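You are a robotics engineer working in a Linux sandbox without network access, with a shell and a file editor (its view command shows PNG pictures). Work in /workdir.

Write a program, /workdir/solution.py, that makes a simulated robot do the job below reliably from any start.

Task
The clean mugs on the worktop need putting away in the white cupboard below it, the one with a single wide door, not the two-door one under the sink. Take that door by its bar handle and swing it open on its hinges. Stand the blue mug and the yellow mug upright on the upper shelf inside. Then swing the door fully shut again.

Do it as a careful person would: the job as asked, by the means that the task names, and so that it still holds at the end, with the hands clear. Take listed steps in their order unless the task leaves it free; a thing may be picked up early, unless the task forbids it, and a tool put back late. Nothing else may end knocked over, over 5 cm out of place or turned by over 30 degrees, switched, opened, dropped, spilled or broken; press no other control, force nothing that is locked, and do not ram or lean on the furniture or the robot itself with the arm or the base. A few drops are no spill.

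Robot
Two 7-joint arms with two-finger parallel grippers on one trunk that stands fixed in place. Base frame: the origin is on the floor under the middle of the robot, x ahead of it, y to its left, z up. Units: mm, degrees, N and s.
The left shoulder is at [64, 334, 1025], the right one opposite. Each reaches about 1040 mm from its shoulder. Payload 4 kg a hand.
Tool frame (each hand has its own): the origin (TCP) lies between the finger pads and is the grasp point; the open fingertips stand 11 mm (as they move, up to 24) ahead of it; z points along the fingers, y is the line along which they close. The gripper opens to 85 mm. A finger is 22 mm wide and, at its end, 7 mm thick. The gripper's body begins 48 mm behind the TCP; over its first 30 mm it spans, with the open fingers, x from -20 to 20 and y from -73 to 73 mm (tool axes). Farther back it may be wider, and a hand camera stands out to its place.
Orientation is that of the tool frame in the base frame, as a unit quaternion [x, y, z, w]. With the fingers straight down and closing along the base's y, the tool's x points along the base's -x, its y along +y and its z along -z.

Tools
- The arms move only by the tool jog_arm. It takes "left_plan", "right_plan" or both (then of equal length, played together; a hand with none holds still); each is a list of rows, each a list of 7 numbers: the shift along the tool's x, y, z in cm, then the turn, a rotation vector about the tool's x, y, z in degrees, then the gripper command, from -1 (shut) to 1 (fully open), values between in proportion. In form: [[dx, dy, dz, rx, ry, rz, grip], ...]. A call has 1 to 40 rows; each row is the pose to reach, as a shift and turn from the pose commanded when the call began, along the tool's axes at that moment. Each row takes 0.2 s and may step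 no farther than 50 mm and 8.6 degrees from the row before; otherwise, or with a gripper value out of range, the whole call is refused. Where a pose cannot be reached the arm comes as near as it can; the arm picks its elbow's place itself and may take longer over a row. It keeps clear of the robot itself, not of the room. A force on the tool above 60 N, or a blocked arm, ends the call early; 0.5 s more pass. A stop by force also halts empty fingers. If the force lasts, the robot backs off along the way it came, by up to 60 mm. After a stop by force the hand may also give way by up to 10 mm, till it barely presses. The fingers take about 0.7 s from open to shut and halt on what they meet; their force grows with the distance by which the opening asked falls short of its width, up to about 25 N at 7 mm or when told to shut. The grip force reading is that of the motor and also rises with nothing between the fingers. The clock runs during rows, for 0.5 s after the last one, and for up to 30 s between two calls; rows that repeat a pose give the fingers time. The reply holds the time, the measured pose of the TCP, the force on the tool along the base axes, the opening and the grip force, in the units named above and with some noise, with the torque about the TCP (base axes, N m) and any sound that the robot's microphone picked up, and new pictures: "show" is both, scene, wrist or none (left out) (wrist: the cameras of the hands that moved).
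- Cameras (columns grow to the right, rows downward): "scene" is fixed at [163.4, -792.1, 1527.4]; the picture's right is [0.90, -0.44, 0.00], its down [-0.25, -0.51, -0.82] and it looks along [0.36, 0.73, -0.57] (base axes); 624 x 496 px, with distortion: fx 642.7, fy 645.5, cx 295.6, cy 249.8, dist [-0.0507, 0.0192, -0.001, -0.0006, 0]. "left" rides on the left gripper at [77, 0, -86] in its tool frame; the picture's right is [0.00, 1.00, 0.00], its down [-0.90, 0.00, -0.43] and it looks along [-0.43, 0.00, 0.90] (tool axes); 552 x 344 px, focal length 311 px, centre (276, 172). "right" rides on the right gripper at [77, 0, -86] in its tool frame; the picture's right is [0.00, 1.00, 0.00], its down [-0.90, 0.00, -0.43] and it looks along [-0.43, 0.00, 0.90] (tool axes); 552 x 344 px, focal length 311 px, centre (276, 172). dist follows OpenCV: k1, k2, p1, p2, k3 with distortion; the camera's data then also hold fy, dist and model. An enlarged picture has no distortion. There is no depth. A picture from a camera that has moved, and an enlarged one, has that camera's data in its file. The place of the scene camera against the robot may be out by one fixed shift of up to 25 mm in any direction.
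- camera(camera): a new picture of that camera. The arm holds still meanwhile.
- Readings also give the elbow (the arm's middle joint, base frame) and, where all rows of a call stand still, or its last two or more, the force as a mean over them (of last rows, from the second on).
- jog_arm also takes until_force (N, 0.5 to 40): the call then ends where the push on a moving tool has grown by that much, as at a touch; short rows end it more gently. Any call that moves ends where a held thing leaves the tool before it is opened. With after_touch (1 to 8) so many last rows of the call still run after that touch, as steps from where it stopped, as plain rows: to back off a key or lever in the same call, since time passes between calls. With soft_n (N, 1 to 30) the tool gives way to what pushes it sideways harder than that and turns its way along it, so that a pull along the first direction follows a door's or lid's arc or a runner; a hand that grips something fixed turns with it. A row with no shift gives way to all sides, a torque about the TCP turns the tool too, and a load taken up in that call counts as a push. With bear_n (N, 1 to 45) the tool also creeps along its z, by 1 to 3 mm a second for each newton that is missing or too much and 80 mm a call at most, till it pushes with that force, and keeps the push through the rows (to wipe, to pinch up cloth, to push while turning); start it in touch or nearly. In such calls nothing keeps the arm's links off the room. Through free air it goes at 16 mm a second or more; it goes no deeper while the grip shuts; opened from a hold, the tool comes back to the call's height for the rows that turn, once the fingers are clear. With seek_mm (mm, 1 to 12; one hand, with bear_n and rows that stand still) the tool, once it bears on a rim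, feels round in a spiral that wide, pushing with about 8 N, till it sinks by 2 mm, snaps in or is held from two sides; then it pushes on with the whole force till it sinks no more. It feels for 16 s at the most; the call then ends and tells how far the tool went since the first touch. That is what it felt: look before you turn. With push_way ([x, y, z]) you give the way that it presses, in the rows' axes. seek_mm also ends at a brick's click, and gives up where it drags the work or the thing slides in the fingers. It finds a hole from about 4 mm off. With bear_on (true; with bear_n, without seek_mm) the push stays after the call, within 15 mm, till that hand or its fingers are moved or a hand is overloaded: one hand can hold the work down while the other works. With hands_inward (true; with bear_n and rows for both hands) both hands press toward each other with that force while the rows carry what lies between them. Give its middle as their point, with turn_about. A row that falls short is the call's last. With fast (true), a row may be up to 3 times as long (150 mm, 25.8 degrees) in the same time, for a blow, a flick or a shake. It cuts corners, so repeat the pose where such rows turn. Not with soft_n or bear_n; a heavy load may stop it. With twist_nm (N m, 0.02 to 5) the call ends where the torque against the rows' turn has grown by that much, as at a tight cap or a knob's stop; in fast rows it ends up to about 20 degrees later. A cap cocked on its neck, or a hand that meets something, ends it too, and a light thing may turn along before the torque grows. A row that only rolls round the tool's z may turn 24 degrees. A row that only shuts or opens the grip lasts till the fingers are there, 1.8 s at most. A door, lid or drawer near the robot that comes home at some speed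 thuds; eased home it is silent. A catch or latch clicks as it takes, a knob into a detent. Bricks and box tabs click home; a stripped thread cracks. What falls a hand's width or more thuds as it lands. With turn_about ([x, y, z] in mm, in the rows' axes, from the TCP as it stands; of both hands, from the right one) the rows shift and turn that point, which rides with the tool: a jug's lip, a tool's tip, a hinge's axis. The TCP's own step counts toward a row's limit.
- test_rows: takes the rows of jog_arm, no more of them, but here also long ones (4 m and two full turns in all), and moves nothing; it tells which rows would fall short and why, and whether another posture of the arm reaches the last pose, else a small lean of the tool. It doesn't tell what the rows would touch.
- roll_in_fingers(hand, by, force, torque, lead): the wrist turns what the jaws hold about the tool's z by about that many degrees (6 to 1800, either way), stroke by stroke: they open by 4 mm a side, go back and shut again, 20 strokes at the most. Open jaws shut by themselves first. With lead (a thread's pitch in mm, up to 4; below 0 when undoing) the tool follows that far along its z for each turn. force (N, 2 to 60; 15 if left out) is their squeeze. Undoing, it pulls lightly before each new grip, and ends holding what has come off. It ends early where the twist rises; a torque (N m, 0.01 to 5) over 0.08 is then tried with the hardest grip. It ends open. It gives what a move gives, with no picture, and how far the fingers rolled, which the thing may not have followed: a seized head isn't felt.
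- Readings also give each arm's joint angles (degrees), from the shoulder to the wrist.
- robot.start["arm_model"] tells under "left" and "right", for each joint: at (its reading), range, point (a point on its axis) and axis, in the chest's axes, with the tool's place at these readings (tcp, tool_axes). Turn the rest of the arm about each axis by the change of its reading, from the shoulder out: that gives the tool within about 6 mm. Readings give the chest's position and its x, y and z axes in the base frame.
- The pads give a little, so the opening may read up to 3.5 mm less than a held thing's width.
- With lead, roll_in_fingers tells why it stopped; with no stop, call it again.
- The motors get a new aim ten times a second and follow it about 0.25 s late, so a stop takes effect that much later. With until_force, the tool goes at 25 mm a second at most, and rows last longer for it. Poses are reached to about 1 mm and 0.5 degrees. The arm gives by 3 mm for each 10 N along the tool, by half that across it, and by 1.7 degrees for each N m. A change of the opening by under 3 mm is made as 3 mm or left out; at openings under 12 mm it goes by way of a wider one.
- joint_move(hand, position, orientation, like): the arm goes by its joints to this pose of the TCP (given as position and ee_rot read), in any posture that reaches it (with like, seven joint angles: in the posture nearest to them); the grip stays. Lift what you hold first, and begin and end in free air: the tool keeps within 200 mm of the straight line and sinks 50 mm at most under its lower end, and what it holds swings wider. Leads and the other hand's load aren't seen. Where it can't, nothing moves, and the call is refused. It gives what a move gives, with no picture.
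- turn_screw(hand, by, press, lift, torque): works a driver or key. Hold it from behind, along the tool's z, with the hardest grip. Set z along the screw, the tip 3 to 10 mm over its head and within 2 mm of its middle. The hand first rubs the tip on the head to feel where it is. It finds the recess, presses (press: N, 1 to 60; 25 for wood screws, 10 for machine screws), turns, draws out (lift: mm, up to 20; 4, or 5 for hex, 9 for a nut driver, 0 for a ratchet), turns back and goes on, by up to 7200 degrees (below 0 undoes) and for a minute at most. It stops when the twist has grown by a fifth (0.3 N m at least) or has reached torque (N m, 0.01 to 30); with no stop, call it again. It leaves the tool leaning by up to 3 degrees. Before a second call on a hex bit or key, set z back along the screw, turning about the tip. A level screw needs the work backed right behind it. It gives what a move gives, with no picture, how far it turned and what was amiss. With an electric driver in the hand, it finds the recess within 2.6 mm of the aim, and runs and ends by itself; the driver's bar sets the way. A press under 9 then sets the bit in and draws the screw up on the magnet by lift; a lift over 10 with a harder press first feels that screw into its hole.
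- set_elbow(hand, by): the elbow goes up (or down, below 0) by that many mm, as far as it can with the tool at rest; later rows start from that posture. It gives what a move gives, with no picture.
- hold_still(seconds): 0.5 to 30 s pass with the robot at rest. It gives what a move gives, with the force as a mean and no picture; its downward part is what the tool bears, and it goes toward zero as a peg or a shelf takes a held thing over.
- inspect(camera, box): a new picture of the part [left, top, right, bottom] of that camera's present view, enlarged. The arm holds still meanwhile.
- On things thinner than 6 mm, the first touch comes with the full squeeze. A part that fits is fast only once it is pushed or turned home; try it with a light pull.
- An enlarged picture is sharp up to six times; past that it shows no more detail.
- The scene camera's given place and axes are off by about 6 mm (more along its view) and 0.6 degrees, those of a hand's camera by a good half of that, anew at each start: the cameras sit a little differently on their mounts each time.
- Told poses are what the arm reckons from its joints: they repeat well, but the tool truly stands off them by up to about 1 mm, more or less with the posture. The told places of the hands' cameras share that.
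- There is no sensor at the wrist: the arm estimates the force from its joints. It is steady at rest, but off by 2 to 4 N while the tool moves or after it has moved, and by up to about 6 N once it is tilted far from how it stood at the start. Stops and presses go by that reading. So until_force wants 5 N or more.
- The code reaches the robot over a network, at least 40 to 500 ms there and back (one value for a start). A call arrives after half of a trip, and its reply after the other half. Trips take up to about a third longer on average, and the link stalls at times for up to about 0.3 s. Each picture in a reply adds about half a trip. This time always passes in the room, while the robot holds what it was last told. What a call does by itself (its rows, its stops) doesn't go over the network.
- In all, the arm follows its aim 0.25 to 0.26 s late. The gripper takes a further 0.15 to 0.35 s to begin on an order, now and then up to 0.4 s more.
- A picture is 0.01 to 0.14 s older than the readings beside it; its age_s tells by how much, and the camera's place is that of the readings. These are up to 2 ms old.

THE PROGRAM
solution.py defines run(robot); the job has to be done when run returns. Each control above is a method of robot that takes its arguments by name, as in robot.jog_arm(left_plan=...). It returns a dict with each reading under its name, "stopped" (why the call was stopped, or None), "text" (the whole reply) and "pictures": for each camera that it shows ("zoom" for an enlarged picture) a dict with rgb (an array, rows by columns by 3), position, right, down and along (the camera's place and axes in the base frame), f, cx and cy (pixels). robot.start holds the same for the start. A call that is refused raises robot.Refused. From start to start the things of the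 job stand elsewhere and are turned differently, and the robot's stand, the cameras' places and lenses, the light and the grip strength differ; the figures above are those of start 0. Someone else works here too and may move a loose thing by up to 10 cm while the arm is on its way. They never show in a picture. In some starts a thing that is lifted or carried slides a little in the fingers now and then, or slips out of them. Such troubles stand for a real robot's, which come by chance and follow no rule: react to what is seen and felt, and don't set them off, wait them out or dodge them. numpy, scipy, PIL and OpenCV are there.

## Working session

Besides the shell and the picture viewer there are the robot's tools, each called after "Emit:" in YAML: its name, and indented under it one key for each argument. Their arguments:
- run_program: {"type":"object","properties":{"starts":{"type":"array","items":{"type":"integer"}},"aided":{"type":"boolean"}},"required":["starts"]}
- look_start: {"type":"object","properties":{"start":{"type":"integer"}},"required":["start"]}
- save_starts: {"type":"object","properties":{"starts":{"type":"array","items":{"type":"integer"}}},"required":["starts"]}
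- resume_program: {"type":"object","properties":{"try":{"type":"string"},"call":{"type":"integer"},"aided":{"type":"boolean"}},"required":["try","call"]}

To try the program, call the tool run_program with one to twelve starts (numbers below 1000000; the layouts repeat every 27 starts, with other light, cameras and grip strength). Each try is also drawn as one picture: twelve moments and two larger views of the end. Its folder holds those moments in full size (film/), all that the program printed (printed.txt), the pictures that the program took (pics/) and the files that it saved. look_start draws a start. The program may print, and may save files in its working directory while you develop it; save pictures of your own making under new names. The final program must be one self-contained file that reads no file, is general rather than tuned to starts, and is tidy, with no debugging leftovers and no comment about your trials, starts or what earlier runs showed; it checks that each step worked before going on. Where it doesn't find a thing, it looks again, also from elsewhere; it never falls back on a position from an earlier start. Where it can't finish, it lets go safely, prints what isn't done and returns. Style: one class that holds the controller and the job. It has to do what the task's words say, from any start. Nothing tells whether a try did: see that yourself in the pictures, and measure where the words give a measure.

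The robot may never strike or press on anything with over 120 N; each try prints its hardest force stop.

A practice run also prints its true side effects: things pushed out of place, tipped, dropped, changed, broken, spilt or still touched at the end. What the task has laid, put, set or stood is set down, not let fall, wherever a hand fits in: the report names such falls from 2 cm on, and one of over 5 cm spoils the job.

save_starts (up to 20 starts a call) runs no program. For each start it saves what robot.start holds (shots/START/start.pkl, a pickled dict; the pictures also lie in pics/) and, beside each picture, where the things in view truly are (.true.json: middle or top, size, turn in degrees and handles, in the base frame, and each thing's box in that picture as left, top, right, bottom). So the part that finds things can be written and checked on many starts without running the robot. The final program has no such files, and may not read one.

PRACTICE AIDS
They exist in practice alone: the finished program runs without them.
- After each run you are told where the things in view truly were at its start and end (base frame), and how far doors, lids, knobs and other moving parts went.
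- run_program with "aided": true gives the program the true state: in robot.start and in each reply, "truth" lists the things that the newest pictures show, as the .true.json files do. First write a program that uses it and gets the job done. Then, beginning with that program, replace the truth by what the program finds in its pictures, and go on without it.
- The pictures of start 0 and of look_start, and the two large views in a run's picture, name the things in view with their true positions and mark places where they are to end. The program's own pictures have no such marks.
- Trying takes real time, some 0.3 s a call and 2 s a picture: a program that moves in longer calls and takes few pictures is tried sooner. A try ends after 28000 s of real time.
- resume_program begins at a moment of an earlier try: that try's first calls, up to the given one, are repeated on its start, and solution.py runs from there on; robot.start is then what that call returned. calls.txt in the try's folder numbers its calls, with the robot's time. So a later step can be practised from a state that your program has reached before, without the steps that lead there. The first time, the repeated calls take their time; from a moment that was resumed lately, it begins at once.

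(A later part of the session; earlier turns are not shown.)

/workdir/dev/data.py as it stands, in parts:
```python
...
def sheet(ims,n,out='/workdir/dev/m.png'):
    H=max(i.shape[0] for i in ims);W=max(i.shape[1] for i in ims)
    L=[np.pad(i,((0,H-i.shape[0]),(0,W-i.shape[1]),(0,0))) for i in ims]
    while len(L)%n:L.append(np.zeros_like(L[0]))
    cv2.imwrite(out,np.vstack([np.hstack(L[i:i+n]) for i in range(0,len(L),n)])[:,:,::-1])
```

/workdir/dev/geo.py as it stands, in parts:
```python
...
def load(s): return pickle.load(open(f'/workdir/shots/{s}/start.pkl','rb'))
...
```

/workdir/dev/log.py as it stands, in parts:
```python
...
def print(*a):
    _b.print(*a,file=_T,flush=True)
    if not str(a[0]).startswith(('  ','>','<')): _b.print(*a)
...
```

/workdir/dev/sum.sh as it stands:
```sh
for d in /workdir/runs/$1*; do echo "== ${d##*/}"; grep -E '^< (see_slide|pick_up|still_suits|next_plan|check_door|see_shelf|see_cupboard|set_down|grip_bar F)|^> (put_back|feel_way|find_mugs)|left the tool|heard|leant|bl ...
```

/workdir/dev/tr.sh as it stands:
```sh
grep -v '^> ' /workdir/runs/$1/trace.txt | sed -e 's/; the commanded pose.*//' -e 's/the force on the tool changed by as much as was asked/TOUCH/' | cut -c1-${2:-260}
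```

```bash
cd /workdir; cp dev/sol.py solution.py; ls runs | tail -3; p=$(ls runs | tail -1 | cut -c1-3); sh dev/sum.sh $p; sh dev/tr.sh ${p}_start23 | cut -c1-170 | head -42;  sh dev/tr.sh ${p}_start19 | cut -c1-170 | tail -16
```

```text
015_start19
016_start19
016_start23
== 016_start19
cup241 doorT 79.29 see_shelf 518.5   find 
  PLAN l b room31 h0 o85 c0 to125,395,518 suitT pickT g-1 g-0 g-0 g-0 g-0 g-1 setT 
  PLAN r y room23 h55 o85 c5 to125,170,518 suitT pickT g-0 g0 g0 g-0 g0 g0 g0 setT doorT 79.30 [98 heard: click] doorT 0.03 DONE 
== 016_start23
cup163 doorT 82.71 see_shelf 521.75   find 
  PLAN l b room20 h0 o85 c8 to125,245,522 suitT pickT g-0 g-0 g0 g0 g3 g3 g4 setT 
  PLAN l y room12 h0 o36 c0 to45,250,910 suitT pickF find 
  PLAN l y room12 h0 o36 c0 to45,250,910 suitT pickT setT 
  PLAN l y room33 h0 o85 c0 to125,395,522 REFUSED 89 joint_move it found no way there; nothing moved suitT pickT g1 g-0 g-0 g-0 g-0 g-0 g-0 setT doorT 82.77 [130 heard: click] doorT 0.00 DONE 
< see_cupboard [793.9 143.7   0. ] yaw 44.8 163.42583
   1 joi l t 9.9 p [294.1, 391.1, 1247.1] F [-1.1, -0.1, -1.7] w 85.2 q [-17, -12, -1, 80, 0, 105, 0] 
   2 joi r t 17.2 p [293.6, -392.0, 1246.4] F [1.9, -0.3, 0.4] w 85.2 q [-12, -12, 2, 80, 1, 105, -1] 
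< plan_door hand=right shut_skew=30 open_skew=0 tilt=70 bearing=(0, -40) posture=[ 36.3  41.3 -48.1  72.7  50.8  20.1 -23.6] angle=82.0 merit=88.3 cpu 14.5
   3 joi r t 37.2 p [388.0, 392.0, 1130.8] F [-1.2, 0.6, 1.4] w 85.2 q [36, 41, -48, 73, 51, 20, -24] 
   4 jog r t 39.5 p [389.1, 391.6, 844.0] F [-1.9, 1.8, 0.4] w 85.2 q [65, 57, 8, 89, 32, -30, -27] 
   6 jog r t 41.1 p [310.7, 470.1, 844.9] F [-0.9, 1.7, 1.4] w 85.2 q [77, 60, 10, 79, 20, -21, -26] 
< measure_shut_door [4.7 3.  0. ] yaw 0.4 lean 0.0 
< plan_door hand=right shut_skew=22 open_skew=0 tilt=70 bearing=None posture=[ 77.1  60.   10.5  79.3  20.4 -20.6 -25.7] angle=82.0 merit=90.4 cpu 2.1
   8 jog r t 45.3 p [345.0, 453.6, 835.4] F [-3.2, -0.3, 1.3] w 45.2 q [81, 61, 18, 81, 10, -21, -25] 
   9 jog r t 49.0 p [372.4, 516.5, 794.3] F [-0.8, 0.0, 0.5] w 45.2 q [76, 72, 14, 60, 12, -11, -26] 
   10 jog r t 50.6 p [372.4, 516.6, 794.3] F [-0.1, -0.5, 0.3] w 11.6 q [77, 72, 14, 60, 12, -11, -26] 
< grip_bar True  
   11 jog r t 52.8 p [354.1, 494.4, 794.2] F [2.6, 2.5, 1.8] w 11.6 q [78, 69, 15, 69, 15, -18, -28] 
   12 jog r t 54.9 p [291.0, 394.4, 794.6] F [0.1, 0.1, 1.0] w 11.6 q [74, 56, 5, 88, 26, -12, -26] 
   13 jog r t 57.1 p [250.9, 283.3, 794.0] F [4.5, 0.7, 1.4] w 11.6 q [64, 47, -10, 98, 31, 6, -22] 
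   14 jog r t 59.2 p [235.6, 167.8, 793.1] F [8.5, 0.8, 0.6] w 11.6 q [54, 41, -19, 110, 32, 13, -13] 
   15 jog r t 61.4 p [244.0, 51.8, 793.0] F [6.0, 1.6, 1.0] w 11.6 q [33, 37, -29, 126, 40, 6, 2] 
   16 jog r t 63.6 p [275.8, -59.5, 793.3] F [6.2, 3.5, -2.1] w 11.6 q [0, 42, -48, 133, 52, 14, 20] 
   17 jog r t 65.7 p [330.6, -163.3, 793.3] F [2.7, 3.6, -1.0] w 11.6 q [-30, 54, -64, 127, 49, 36, 54] 
   18 jog r t 67.9 p [371.6, -217.4, 793.6] F [4.5, 3.8, 0.2] w 11.6 q [-38, 60, -68, 118, 47, 50, 72] 
   19 jog r t 69.4 p [370.2, -219.2, 793.8] F [2.0, 1.4, 0.5] w 45.2 q [-38, 60, -68, 118, 47, 49, 72] 
   20 jog r t 71.0 p [387.3, -241.7, 868.9] F [3.6, -0.1, -1.3] w 45.2 q [-45, 54, -77, 112, 38, 62, 80] 
   21 jog r t 71.7 p [389.4, -241.3, 870.0] F [3.2, 0.7, -1.2] w 45.2 q [-44, 54, -77, 111, 37, 62, 80] 
< see_door_angle 82.71249999999999  
< check_door True  door 82.71
   23 jog r t 74.8 p [389.0, -240.8, 1130.0] F [2.0, -0.4, -0.1] w 45.2 q [-48, 38, -95, 81, 18, 99, 84] 
   24 joi r t 79.8 p [293.6, -390.9, 1246.5] F [0.5, 1.0, -1.3] w 45.2 q [-15, -12, 0, 80, 0, 105, 0] 
   25 joi l t 91.3 p [457.7, 274.9, 1129.9] F [1.3, -0.1, -2.8] w 85.2 q [47, 9, -5, 116, -114, -82, 55] 
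   26 jog l t 93.9 p [457.8, 275.4, 759.4] F [0.2, -0.1, -0.6] w 85.2 q [51, 66, 0, 125, -92, -65, -12] 
   28 jog l t 97.4 p [457.4, 275.8, 1130.7] F [-0.8, 0.5, -2.3] w 85.2 q [49, 9, -2, 116, -114, -81, 56] 
< see_shelf 521.75  
   29 joi l t 108.6 p [599.2, 190.8, 1229.5] F [0.9, -1.3, -3.3] w 85.2 q [40, 24, 2, 63, 49, 88, -84] 
   30 jog l t 109.5 p [598.6, 190.3, 1190.2] F [0.6, -1.0, -0.2] w 85.2 q [41, 24, 2, 70, 50, 83, -89] 
   32 jog l t 110.5 p [599.1, 190.9, 1229.5] F [-0.5, 0.6, -2.5] w 85.2 q [40, 23, 2, 63, 49, 87, -84] 
< see_mug [ 31.5 259.8 910. ] yaw -178.0 lean 0.0 
< see_mug [221.9 149.2 910. ] yaw 88.0 lean 0.0 
   33 joi l t 115.9 p [293.8, 390.6, 1246.3] F [1.8, 0.8, -0.9] w 85.2 q [-13, -12, 1, 80, 0, 105, 0] 
< next_plan hand=left colour=blue bearing=(0, 40) posture=[ 25.7  14.8  -6.   94.3  55.2  68.3 -97.1] room=20.1 cost=9.4 merit=10.6 heading=0.0 opening=85.0 gcost=8.0 goa
   34 joi l t 123.3 p [574.5, 293.1, 1130.2] F [-0.8, 0.5, -2.0] w 85.2 q [25, 15, -7, 94, 55, 69, -97] 
   35 jog l t 124.6 p [574.4, 293.5, 1065.3] F [0.0, 0.5, 0.1] w 85.2 q [26, 18, -6, 103, 60, 62, -108] 
< see_mug [ 30.7 259.2 910. ] yaw -176.0 lean 0.0 
   93 jog l t 282.5 p [286.9, -68.4, 794.0] F [-3.3, -0.3, -0.4] w 12.0 q [45, 46, -33, 100, -137, -51, 38] 
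   94 jog l t 285.0 p [358.3, 26.5, 794.2] F [-3.4, 1.6, 0.5] w 12.0 q [29, 41, -34, 111, -130, -43, 55] 
   95 jog l t 287.4 p [446.4, 103.8, 793.7] F [-2.0, 1.1, 0.5] w 11.7 q [18, 40, -31, 114, -118, -38, 68] 
   96 jog l t 289.8 p [549.0, 161.3, 791.7] F [-0.6, 1.3, 0.3] w 12.0 q [23, 42, -15, 120, -74, -35, 36] 
   97 jog l t 292.2 p [662.4, 195.1, 787.7] F [2.0, -0.5, -2.7] w 12.0 q [15, 55, -13, 118, -38, -54, 16] 
   98 jog l t 293.8 p [713.3, 202.3, 787.0] F [-9.1, 0.9, -4.1] w 12.0 q [11, 58, -11, 112, -27, -52, 16] heard: click
   99 jog l t 295.5 p [713.6, 202.4, 787.2] F [-5.4, 0.9, -0.9] w 12.0 q [11, 57, -11, 112, -26, -50, 16] stopped in row 5 (left hand): TOUCH
   100 jog l t 298.1 p [713.7, 202.4, 787.4] F [0.0, -1.6, 0.7] w 44.7 q [11, 57, -11, 112, -26, -50, 16] 
   101 jog l t 299.9 p [646.3, 201.3, 829.5] F [1.0, -1.3, -0.1] w 44.7 q [13, 49, -12, 125, -29, -56, 14] 
   102 jog l t 301.1 p [644.9, 147.5, 844.6] F [0.0, -0.5, 0.9] w 84.8 q [20, 49, -14, 122, -37, -57, 17] 
   104 jog l t 303.0 p [646.1, 257.8, 845.0] F [0.3, -2.0, 0.3] w 84.8 q [4, 48, -12, 130, -16, -59, 10] 
< measure_shut_door [-1.2 -0.3  0. ] yaw -0.1 lean 0.0 
< check_door True  door 0.03
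   106 jog l t 307.6 p [620.6, 256.8, 1129.4] F [0.5, -1.5, 0.4] w 84.8 q [24, 4, 11, 117, -88, -11, 80] 
   107 joi l t 314.3 p [293.3, 391.7, 1246.2] F [1.5, -1.3, 0.7] w 84.8 q [-14, -12, 1, 80, 0, 105, 0] 
Both mugs are on the upper shelf and the door is shut.
```

Emit:
run_program:
  starts: [46,50,51,70,81,114,143,174,200,220]

```text
start 46: the program ran to its end; ended at 322 s after 107 calls; force stops 0; side effects: none; picture: runs/017_start46/film.png
truly, at the start (base frame, mm): laundry counter cupboard door middle [777.0, -60.0, 510.0], turned to 0.0 degrees (shut 0.0, open 94.0); mug middle [782.0, -102.0, 957.0], turned -27.0 degrees; mug middle [772.0, -254.0, 957.0], turned 109.0 degrees
truly, at the end (base frame, mm): laundry counter cupboard door middle [777.0, -60.0, 510.0], turned to 0.0 degrees (shut 0.0, open 94.0); iron heat dial middle [290.0, -665.0, 958.0], turned to 0.0 degrees (shut 0.0, open 270.0); iron middle [290.0, -650.0, 955.0], turned -90.0 degrees
truly, parts that move: laundry counter cupboard door turns from 0 (shut) to 94 (open) degrees: 0 at the start, 0 to 79.1 on the way, 0 at the end; iron heat dial turns from 0 (shut) to 270 (open) degrees: 0 at the start, 0 to 0 on the way, 0 at the end; ultrasonic cleaner start key slides from 0 (shut) to 2 (open) mm: -0 at the start, -0 to -0 on the way, -0 at the end; right laundry counter sink cupboard door turns from 0 (shut) to 94 (open) degrees: 0 at the start, 0 to 0 on the way, 0 at the end; kettle switch turns from 0 (shut) to 14 (open) degrees: 0 at the start, 0 to 0 on the way, 0 at the end; kettle lid turns from 0 (shut) to 82 (open) degrees: -0 at the start, -0 to -0 on the way, -0 at the end
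Both mugs are on the upper shelf and the door is shut.

start 50: the program ran to its end; ended at 311 s after 126 calls; force stops 0; side effects: none; picture: runs/017_start50/film.png
truly, at the start (base frame, mm): laundry counter cupboard door middle [591.0, 366.0, 510.0], turned to 0.0 degrees (shut 0.0, open 94.0); mug middle [623.0, 339.0, 957.0], turned -130.0 degrees; mug middle [836.0, 424.0, 957.0], turned 138.0 degrees; measuring jug middle [522.0, 649.0, 982.0], turned -45.0 degrees; brooch middle [600.0, 515.0, 916.0], turned -135.0 degrees; thimble middle [656.0, 458.0, 921.0], turned -135.0 degrees
truly, at the end (base frame, mm): laundry counter cupboard door middle [591.0, 366.0, 510.0], turned to -0.0 degrees (shut 0.0, open 94.0); mug middle [705.0, 397.0, 567.0], turned -125.0 degrees; laundry counter cupboard top shelf top [796.0, 569.0, 520.0], turned -45.0 degrees; mug middle [616.0, 527.0, 567.0], turned 55.0 degrees; measuring jug middle [522.0, 649.0, 982.0], turned -45.0 degrees
truly, parts that move: laundry counter cupboard door turns from 0 (shut) to 94 (open) degrees: 0 at the start, 0 to 83 on the way, -0 at the end; ultrasonic cleaner start key slides from 0 (shut) to 2 (open) mm: -0 at the start, -0 to -0 on the way, -0 at the end; right laundry counter sink cupboard door turns from 0 (shut) to 94 (open) degrees: 0 at the start, 0 to 0 on the way, 0 at the end; kettle switch turns from 0 (shut) to 14 (open) degrees: 0 at the start, 0 to 0 on the way, 0 at the end
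Both mugs are on the upper shelf and the door is shut.

start 51: the program ran to its end; ended at 334 s after 131 calls; force stops 0; side effects: none; picture: runs/017_start51/film.png
truly, at the start (base frame, mm): laundry counter cupboard door middle [662.0, 154.0, 510.0], turned to 0.0 degrees (shut 0.0, open 94.0); mug middle [825.0, 177.0, 957.0], turned -3.0 degrees; mug middle [957.0, 79.0, 957.0], turned -144.0 degrees; measuring jug middle [593.0, 437.0, 982.0], turned -45.0 degrees
truly, at the end (base frame, mm): laundry counter cupboard door middle [662.0, 154.0, 510.0], turned to -0.0 degrees (shut 0.0, open 94.0); mug middle [851.0, 149.0, 567.0], turned 3.0 degrees; laundry counter cupboard top shelf top [866.0, 357.0, 520.0], turned -45.0 degrees; mug middle [687.0, 312.0, 567.0], turned 25.0 degrees; measuring jug middle [593.0, 437.0, 982.0], turned -45.0 degrees
truly, parts that move: laundry counter cupboard door turns from 0 (shut) to 94 (open) degrees: 0 at the start, 0 to 83.2 on the way, -0 at the end; ultrasonic cleaner start key slides from 0 (shut) to 2 (open) mm: -0 at the start, -0 to -0 on the way, -0 at the end; right laundry counter sink cupboard door turns from 0 (shut) to 94 (open) degrees: 0 at the start, 0 to 0 on the way, 0 at the end; kettle switch turns from 0 (shut) to 14 (open) degrees: 0 at the start, 0 to 0 on the way, 0 at the end; kettle lid turns from 0 (shut) to 82 (open) degrees: -0 at the start, -0 to -0 on the way, -0 at the end
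Both mugs are on the upper shelf and the door is shut.

start 70: the program ran to its end; ended at 299 s after 114 calls; force stops 0; side effects: none; picture: runs/017_start70/film.png
truly, at the start (base frame, mm): laundry counter cupboard door middle [777.0, -60.0, 510.0], turned to 0.0 degrees (shut 0.0, open 94.0); mug middle [784.0, -139.0, 957.0], turned -150.0 degrees; mug middle [874.0, -331.0, 957.0], turned 15.0 degrees
truly, at the end (base frame, mm): laundry counter cupboard door middle [777.0, -60.0, 510.0], turned to 0.0 degrees (shut 0.0, open 94.0); iron heat dial middle [290.0, -665.0, 958.0], turned to 0.0 degrees (shut 0.0, open 270.0); iron middle [290.0, -650.0, 955.0], turned -90.0 degrees
truly, parts that move: laundry counter cupboard door turns from 0 (shut) to 94 (open) degrees: 0 at the start, 0 to 80.2 on the way, 0 at the end; ultrasonic cleaner start key slides from 0 (shut) to 2 (open) mm: -0 at the start, -0 to -0 on the way, -0 at the end; right laundry counter sink cupboard door turns from 0 (shut) to 94 (open) degrees: 0 at the start, 0 to 0 on the way, 0 at the end; kettle switch turns from 0 (shut) to 14 (open) degrees: 0 at the start, 0 to 0 on the way, 0 at the end; kettle lid turns from 0 (shut) to 82 (open) degrees: -0 at the start, -0 to -0 on the way, -0 at the end; iron heat dial turns from 0 (shut) to 270 (open) degrees: 0 at the start, 0 to 0 on the way, 0 at the end
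Both mugs are on the upper shelf and the door is shut.

start 81: the program ran to its end; ended at 334 s after 130 calls; force stops 0; side effects: none; picture: runs/017_start81/film.png
truly, at the start (base frame, mm): laundry counter cupboard door middle [777.0, -60.0, 510.0], turned to 0.0 degrees (shut 0.0, open 94.0); mug middle [788.0, -83.0, 957.0], turned -61.0 degrees; mug middle [781.0, -296.0, 957.0], turned 101.0 degrees
truly, at the end (base frame, mm): laundry counter cupboard door middle [777.0, -60.0, 510.0], turned to -0.0 degrees (shut 0.0, open 94.0); iron heat dial middle [290.0, -665.0, 958.0], turned to 0.0 degrees (shut 0.0, open 270.0); iron middle [290.0, -650.0, 955.0], turned -90.0 degrees
truly, parts that move: laundry counter cupboard door turns from 0 (shut) to 94 (open) degrees: 0 at the start, 0 to 80.4 on the way, -0 at the end; ultrasonic cleaner start key slides from 0 (shut) to 2 (open) mm: -0 at the start, -0 to -0 on the way, -0 at the end; right laundry counter sink cupboard door turns from 0 (shut) to 94 (open) degrees: 0 at the start, 0 to 0 on the way, 0 at the end; kettle switch turns from 0 (shut) to 14 (open) degrees: 0 at the start, 0 to 0 on the way, 0 at the end; kettle lid turns from 0 (shut) to 82 (open) degrees: -0 at the start, -0 to -0 on the way, -0 at the end; iron heat dial turns from 0 (shut) to 270 (open) degrees: 0 at the start, 0 to 0 on the way, 0 at the end
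Both mugs are on the upper shelf and the door is shut.

start 114: the program ran to its end; ended at 314 s after 109 calls; force stops 0; side effects: none; picture: runs/017_start114/film.png
truly, at the start (base frame, mm): laundry counter cupboard door middle [777.0, -110.0, 510.0], turned to 0.0 degrees (shut 0.0, open 94.0); mug middle [771.0, -96.0, 957.0], turned -177.0 degrees; mug middle [866.0, -371.0, 957.0], turned 2.0 degrees
truly, at the end (base frame, mm): laundry counter cupboard door middle [777.0, -110.0, 510.0], turned to 0.0 degrees (shut 0.0, open 94.0); iron heat dial middle [290.0, -715.0, 958.0], turned to 0.0 degrees (shut 0.0, open 270.0)
truly, parts that move: laundry counter cupboard door turns from 0 (shut) to 94 (open) degrees: 0 at the start, 0 to 80.1 on the way, 0 at the end; iron heat dial turns from 0 (shut) to 270 (open) degrees: 0 at the start, 0 to 0 on the way, 0 at the end; ultrasonic cleaner start key slides from 0 (shut) to 2 (open) mm: -0 at the start, -0 to -0 on the way, -0 at the end; right laundry counter sink cupboard door turns from 0 (shut) to 94 (open) degrees: 0 at the start, 0 to 0 on the way, 0 at the end; kettle switch turns from 0 (shut) to 14 (open) degrees: 0 at the start, 0 to 0 on the way, 0 at the end
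Both mugs are on the upper shelf and the door is shut.

start 143: the program ran to its end; ended at 295 s after 108 calls; force stops 0; side effects: none; picture: runs/017_start143/film.png
truly, at the start (base frame, mm): laundry counter cupboard door middle [777.0, -160.0, 510.0], turned to 0.0 degrees (shut 0.0, open 94.0); mug middle [793.0, -197.0, 957.0], turned -50.0 degrees; mug middle [867.0, -378.0, 957.0], turned -142.0 degrees
truly, at the end (base frame, mm): laundry counter cupboard door middle [777.0, -160.0, 510.0], turned to -0.0 degrees (shut 0.0, open 94.0)
truly, parts that move: laundry counter cupboard door turns from 0 (shut) to 94 (open) degrees: 0 at the start, 0 to 74.7 on the way, -0 at the end; ultrasonic cleaner start key slides from 0 (shut) to 2 (open) mm: -0 at the start, -0 to -0 on the way, -0 at the end; right laundry counter sink cupboard door turns from 0 (shut) to 94 (open) degrees: 0 at the start, 0 to 0 on the way, 0 at the end; kettle switch turns from 0 (shut) to 14 (open) degrees: 0 at the start, 0 to 0 on the way, 0 at the end; kettle lid turns from 0 (shut) to 82 (open) degrees: -0 at the start, -0 to -0 on the way, -0 at the end
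Both mugs are on the upper shelf and the door is shut.

start 174: the program ran to its end; ended at 294 s after 109 calls; force stops 0; side effects: none; picture: runs/017_start174/film.png
truly, at the start (base frame, mm): laundry counter cupboard door middle [777.0, -60.0, 510.0], turned to 0.0 degrees (shut 0.0, open 94.0); mug middle [856.0, -161.0, 957.0], turned 104.0 degrees; mug middle [928.0, -310.0, 957.0], turned -140.0 degrees
truly, at the end (base frame, mm): laundry counter cupboard door middle [777.0, -60.0, 510.0], turned to 0.0 degrees (shut 0.0, open 94.0); iron heat dial middle [290.0, -665.0, 958.0], turned to 0.0 degrees (shut 0.0, open 270.0); iron middle [290.0, -650.0, 955.0], turned -90.0 degrees
truly, parts that move: laundry counter cupboard door turns from 0 (shut) to 94 (open) degrees: 0 at the start, 0 to 79.1 on the way, 0 at the end; ultrasonic cleaner start key slides from 0 (shut) to 2 (open) mm: -0 at the start, -0 to -0 on the way, -0 at the end; right laundry counter sink cupboard door turns from 0 (shut) to 94 (open) degrees: 0 at the start, 0 to 0 on the way, 0 at the end; kettle switch turns from 0 (shut) to 14 (open) degrees: 0 at the start, 0 to 0 on the way, 0 at the end; kettle lid turns from 0 (shut) to 82 (open) degrees: -0 at the start, -0 to -0 on the way, -0 at the end; iron heat dial turns from 0 (shut) to 270 (open) degrees: 0 at the start, 0 to 0 on the way, 0 at the end
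Both mugs are on the upper shelf and the door is shut.

start 200: the program ran to its end; ended at 272 s after 109 calls; force stops 0; side effects: none; picture: runs/017_start200/film.png
truly, at the start (base frame, mm): laundry counter cupboard door middle [662.0, 154.0, 510.0], turned to 0.0 degrees (shut 0.0, open 94.0); mug middle [819.0, 122.0, 957.0], turned 20.0 degrees; mug middle [868.0, -24.0, 957.0], turned -119.0 degrees; measuring jug middle [593.0, 437.0, 982.0], turned -45.0 degrees
truly, at the end (base frame, mm): laundry counter cupboard door middle [662.0, 154.0, 510.0], turned to -0.0 degrees (shut 0.0, open 94.0); mug middle [856.0, 147.0, 567.0], turned 11.0 degrees; laundry counter cupboard top shelf top [866.0, 357.0, 520.0], turned -45.0 degrees; measuring jug middle [593.0, 437.0, 982.0], turned -45.0 degrees
truly, parts that move: laundry counter cupboard door turns from 0 (shut) to 94 (open) degrees: 0 at the start, 0 to 83.2 on the way, -0 at the end; ultrasonic cleaner start key slides from 0 (shut) to 2 (open) mm: -0 at the start, -0 to -0 on the way, -0 at the end; right laundry counter sink cupboard door turns from 0 (shut) to 94 (open) degrees: 0 at the start, 0 to 0 on the way, 0 at the end; kettle switch turns from 0 (shut) to 14 (open) degrees: 0 at the start, 0 to 0 on the way, 0 at the end; kettle lid turns from 0 (shut) to 82 (open) degrees: -0 at the start, -0 to -0 on the way, -0 at the end
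Both mugs are on the upper shelf and the door is shut.

start 220: the program ran to its end; ended at 312 s after 126 calls; force stops 0; side effects: none; picture: runs/017_start220/film.png
truly, at the start (base frame, mm): laundry counter cupboard door middle [662.0, 154.0, 510.0], turned to 0.0 degrees (shut 0.0, open 94.0); mug middle [801.0, 179.0, 957.0], turned -113.0 degrees; mug middle [863.0, 14.0, 957.0], turned 34.0 degrees; measuring jug middle [593.0, 437.0, 982.0], turned -45.0 degrees; brooch middle [670.0, 303.0, 916.0], turned -135.0 degrees
truly, at the end (base frame, mm): laundry counter cupboard door middle [662.0, 154.0, 510.0], turned to -0.0 degrees (shut 0.0, open 94.0); laundry counter cupboard top shelf top [866.0, 357.0, 520.0], turned -45.0 degrees; mug middle [850.0, 157.0, 567.0], turned 39.0 degrees; measuring jug middle [593.0, 437.0, 982.0], turned -45.0 degrees
truly, parts that move: laundry counter cupboard door turns from 0 (shut) to 94 (open) degrees: 0 at the start, 0 to 83.2 on the way, -0 at the end; ultrasonic cleaner start key slides from 0 (shut) to 2 (open) mm: -0 at the start, -0 to -0 on the way, -0 at the end; right laundry counter sink cupboard door turns from 0 (shut) to 94 (open) degrees: 0 at the start, 0 to 0 on the way, 0 at the end; kettle switch turns from 0 (shut) to 14 (open) degrees: 0 at the start, 0 to 0 on the way, 0 at the end; kettle lid turns from 0 (shut) to 82 (open) degrees: -0 at the start, -0 to -0 on the way, -0 at the end
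Both mugs are on the upper shelf and the door is shut.
```

```bash
cd /workdir; cmp solution.py dev/sol.py && cp solution.py dev/final_v17.py
```

```text
(no output)
```

```bash
cd /workdir/dev; cat > ver.py <<'E'
import glob,json,sys,cv2,numpy as np
from data import sheet
ims=[]
for s in sys.argv[2:]:
    fs=sorted(glob.glob(f'/workdir/runs/{sys.argv[1]}_start{s}/pics/*.png')); fs=[f for f in fs if '/000_' not in f]
    z=[json.load(open(f[:-3]+'json'))['position'][2] for f in fs]
    ends=[i for i in range(1,len(z)-1) if z[i]<800 and z[i-1]<800 and z[i+1]>=800]
    print(s,' '.join(f"{f.split('/')[-1][:5]}:{v:.0f}" for f,v in list(zip(fs,z))[4:]))
    for i in ends[-2:]:
        im=cv2.resize(cv2.imread(fs[i])[:,:,::-1],None,fx=.68,fy=.68,interpolation=cv2.INTER_AREA); cv2.putText(im,s,(5,20),0,.7,(255,0,0),2); ims.append(im)
sheet(ims,4)
E
python ver.py 017 46 50 51 70 81 114 143 174 200 220 | grep -E '^(50|51|70|81|220) '
```

```text
50 044_l:1305 051_l:1180 053_l:1136 056_l:1098 059_l:1120 061_l:1120 064_l:1118 066_l:1090 068_l:754 071_l:749 073_l:719 076_l:780 083_l:1201 085_l:1153 087_l:1111 097_l:1196 103_l:1148 105_l:1110 107_l:1082 111_l:1110 113_l:1112 115_l:1110 117_l:1081 119_l:737 122_l:731 124_l:699 127_l:748 134_r:976 151_r:954 153_r:954
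51 043_l:1305 050_l:1147 057_l:1148 059_l:1110 062_l:1081 065_l:1111 067_l:1110 070_l:1111 072_l:1080 074_l:736 077_l:732 079_l:691 082_l:747 089_l:1189 091_l:1148 093_l:1114 102_l:1185 109_l:1147 111_l:1112 113_l:1080 116_l:1110 119_l:1110 121_l:1110 123_l:1081 125_l:737 128_l:732 130_l:694 133_l:746 140_r:972 157_r:954 159_r:954
70 043_r:1304 050_r:1147 057_r:1147 059_r:1110 062_r:1081 065_r:1110 067_r:1110 069_r:1111 072_r:1080 074_r:737 076_r:732 079_r:690 082_r:746 089_r:1180 091_r:1135 093_r:1098 097_r:1120 099_r:1118 101_r:1119 103_r:1089 106_r:753 108_r:749 110_r:707 114_r:779 121_l:963 137_l:954 139_l:955
81 044_r:1304 051_l:1147 053_l:1111 056_l:1082 059_l:1112 061_l:1111 064_l:1109 066_l:1081 068_l:740 071_l:736 073_l:704 077_l:751 084_r:1146 086_r:1112 088_r:1080 092_r:1110 094_r:1110 096_r:1110 101_r:1120 104_r:1174 111_r:1146 113_r:1111 115_r:1081 118_r:1111 120_r:1110 123_r:1081 125_r:740 127_r:736 129_r:691 133_r:751 140_l:964 156_l:955 158_l:954
220 043_l:1304 050_l:1147 052_l:1110 055_l:1083 058_l:1112 061_l:1112 063_l:1110 065_l:1082 068_l:740 070_l:736 073_l:694 076_l:750 083_r:1180 085_r:1134 087_r:1097 091_r:1122 093_r:1122 096_r:1192 103_r:1180 105_r:1135 107_r:1097 111_r:1121 113_r:1118 115_r:1119 117_r:1090 120_r:758 122_r:752 124_r:707 128_r:782 134_r:973 151_r:954 153_r:953
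```

View /workdir/dev/m.png

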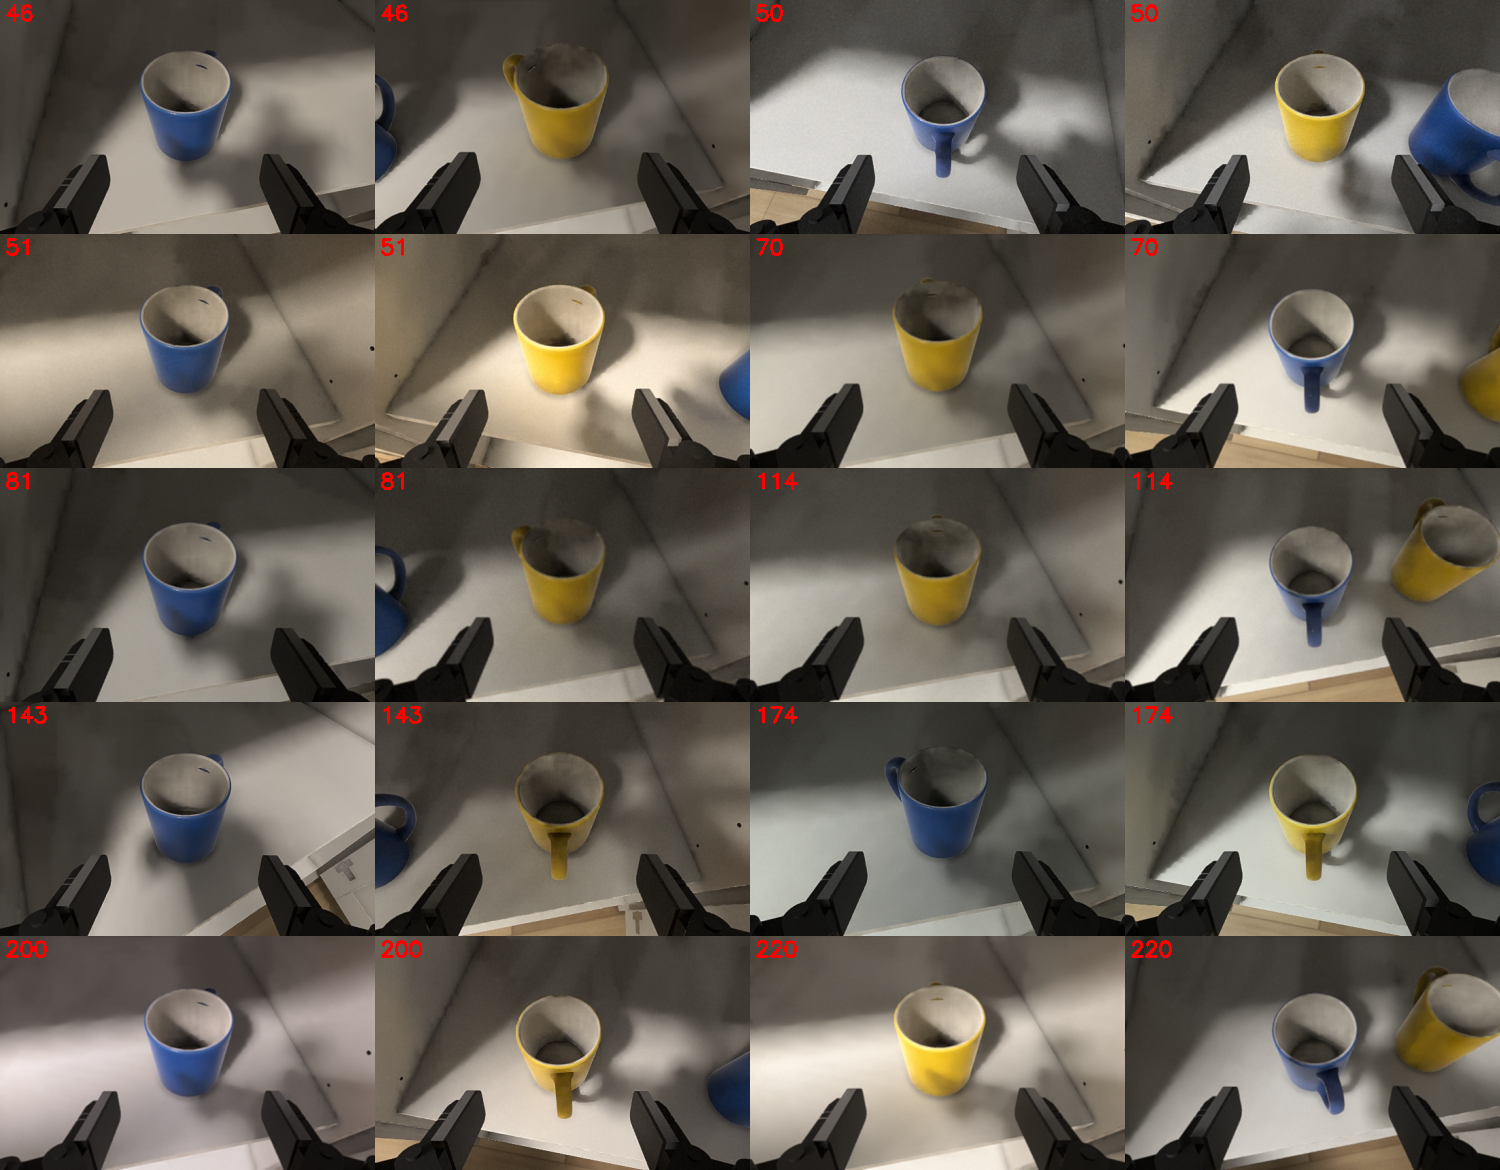

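```bash
cd /workdir/dev; python - <<'E'
import cv2
from data import sheet
ims=[]
for s,ns in ((81,('092_right','094_right','096_right','101_right','104_right')),(220,('087_right','091_right','093_right','096_right','103_right'))):
    for n in ns:
        im=cv2.resize(cv2.imread(f'/workdir/runs/017_start{s}/pics/{n}.png')[:,:,::-1],None,fx=.6,fy=.6,interpolation=cv2.INTER_AREA); cv2.putText(im,f'{s} {n}',(5,20),0,.6,(255,0,0),2); ims.append(im)
sheet(ims,5)
E
grep -n '#' ../solution.py | cut -c1-150 | head -40; awk 'length>120' ../solution.py | wc -l
```

```text
25:    # The cupboard.
32:    # Boxes (least corner, greatest corner) that the arms keep out of.
34:        ((-38, -30, 868), (620, 2500, 910)),      # worktop
35:        ((18, -30, 848), (620, 2500, 870)),       # rail under it
36:        ((0, -30, 0), (620, 38, 870)),            # side of the cupboard at the hinge
37:        ((0, 572, 0), (620, 2500, 870)),          # other side, and the next cupboards
38:        ((-46, 680, 0), (0, 2500, 870)),          # their handles
39:        ((260, -30, 910), (620, 2500, 1130)),     # things at the back of the worktop
40:        ((95, 420, 910), (620, 2500, 1060)),      # things by the sink
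41:        ((108, 305, 910), (620, 2500, 933)),      # small things beside them
42:        ((-800, -700, 0), (800, -90, 885)),       # ironing board
43:        ((-800, -700, 0), (800, -140, 1040)),     # things on it
45:    MUG_ZONE = ((-80, -30, 910), (260, 420, 1010))    # kept out of until the mugs have been seen
46:    OUTSIDE = -150.0                                  # the x at which a hand passes the worktop's edge
47:    # Stations to look from: the hand's tilt, and places that serve alike.
55:    # A mug: its frame is in the middle of its foot, with x toward the handle.
60:    # Grasps round its body: the hand's tilt, how far the TCP is below the rim and short of the axis,
61:    # the angles between heading and handle at which the fingers clear the handle, and a cost.
64:    RIM_GRASPS = ((45, 9, 0), (35, 3, 6))             # tilt, depth below the rim, cost
66:    # The robot: its plate and posts in the base frame, and balls (x, y, z, radius) in the tool
67:    # frame that cover the hand and one open finger.
75:    # Bearings of the arm to choose from: how far the elbow leans, and which way the wrist bends.
83:        self.cupboard = np.eye(4)      # the cupboard frame in the base frame
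87:        self.shelf = None              # height of the upper shelf
88:        self.mugs = {}                 # colour: pose, as last seen
91:        self.shifts = {hand: np.zeros(3) for hand in self.HANDS}    # of the cameras on their mounts
94:    # ---------------------------------------------------------------- geometry
165:    # ---------------------------------------------------------------- arm model and clearance
279:        low[3] = 14.0                   # an elbow straighter than this is at the end of its reach
309:                found.append(np.where(now > at_first - 1, np.maximum(now, 12), now))    # it may begin close by
313:    # ---------------------------------------------------------------- moving
403:    # ---------------------------------------------------------------- pictures
508:    # ---------------------------------------------------------------- seeing the cupboard
593:    # ---------------------------------------------------------------- seeing the mugs
701:    # ---------------------------------------------------------------- looking round
764:    # ---------------------------------------------------------------- the door
944:    # ---------------------------------------------------------------- planning for the mugs
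989:            places.append(320.0)        # the first mug leaves the middle free for the second
1065:    # ---------------------------------------------------------------- moving the mugs
1112:                plan.mouth[1, 3] = 0.0          # the fingers centre it
0
```

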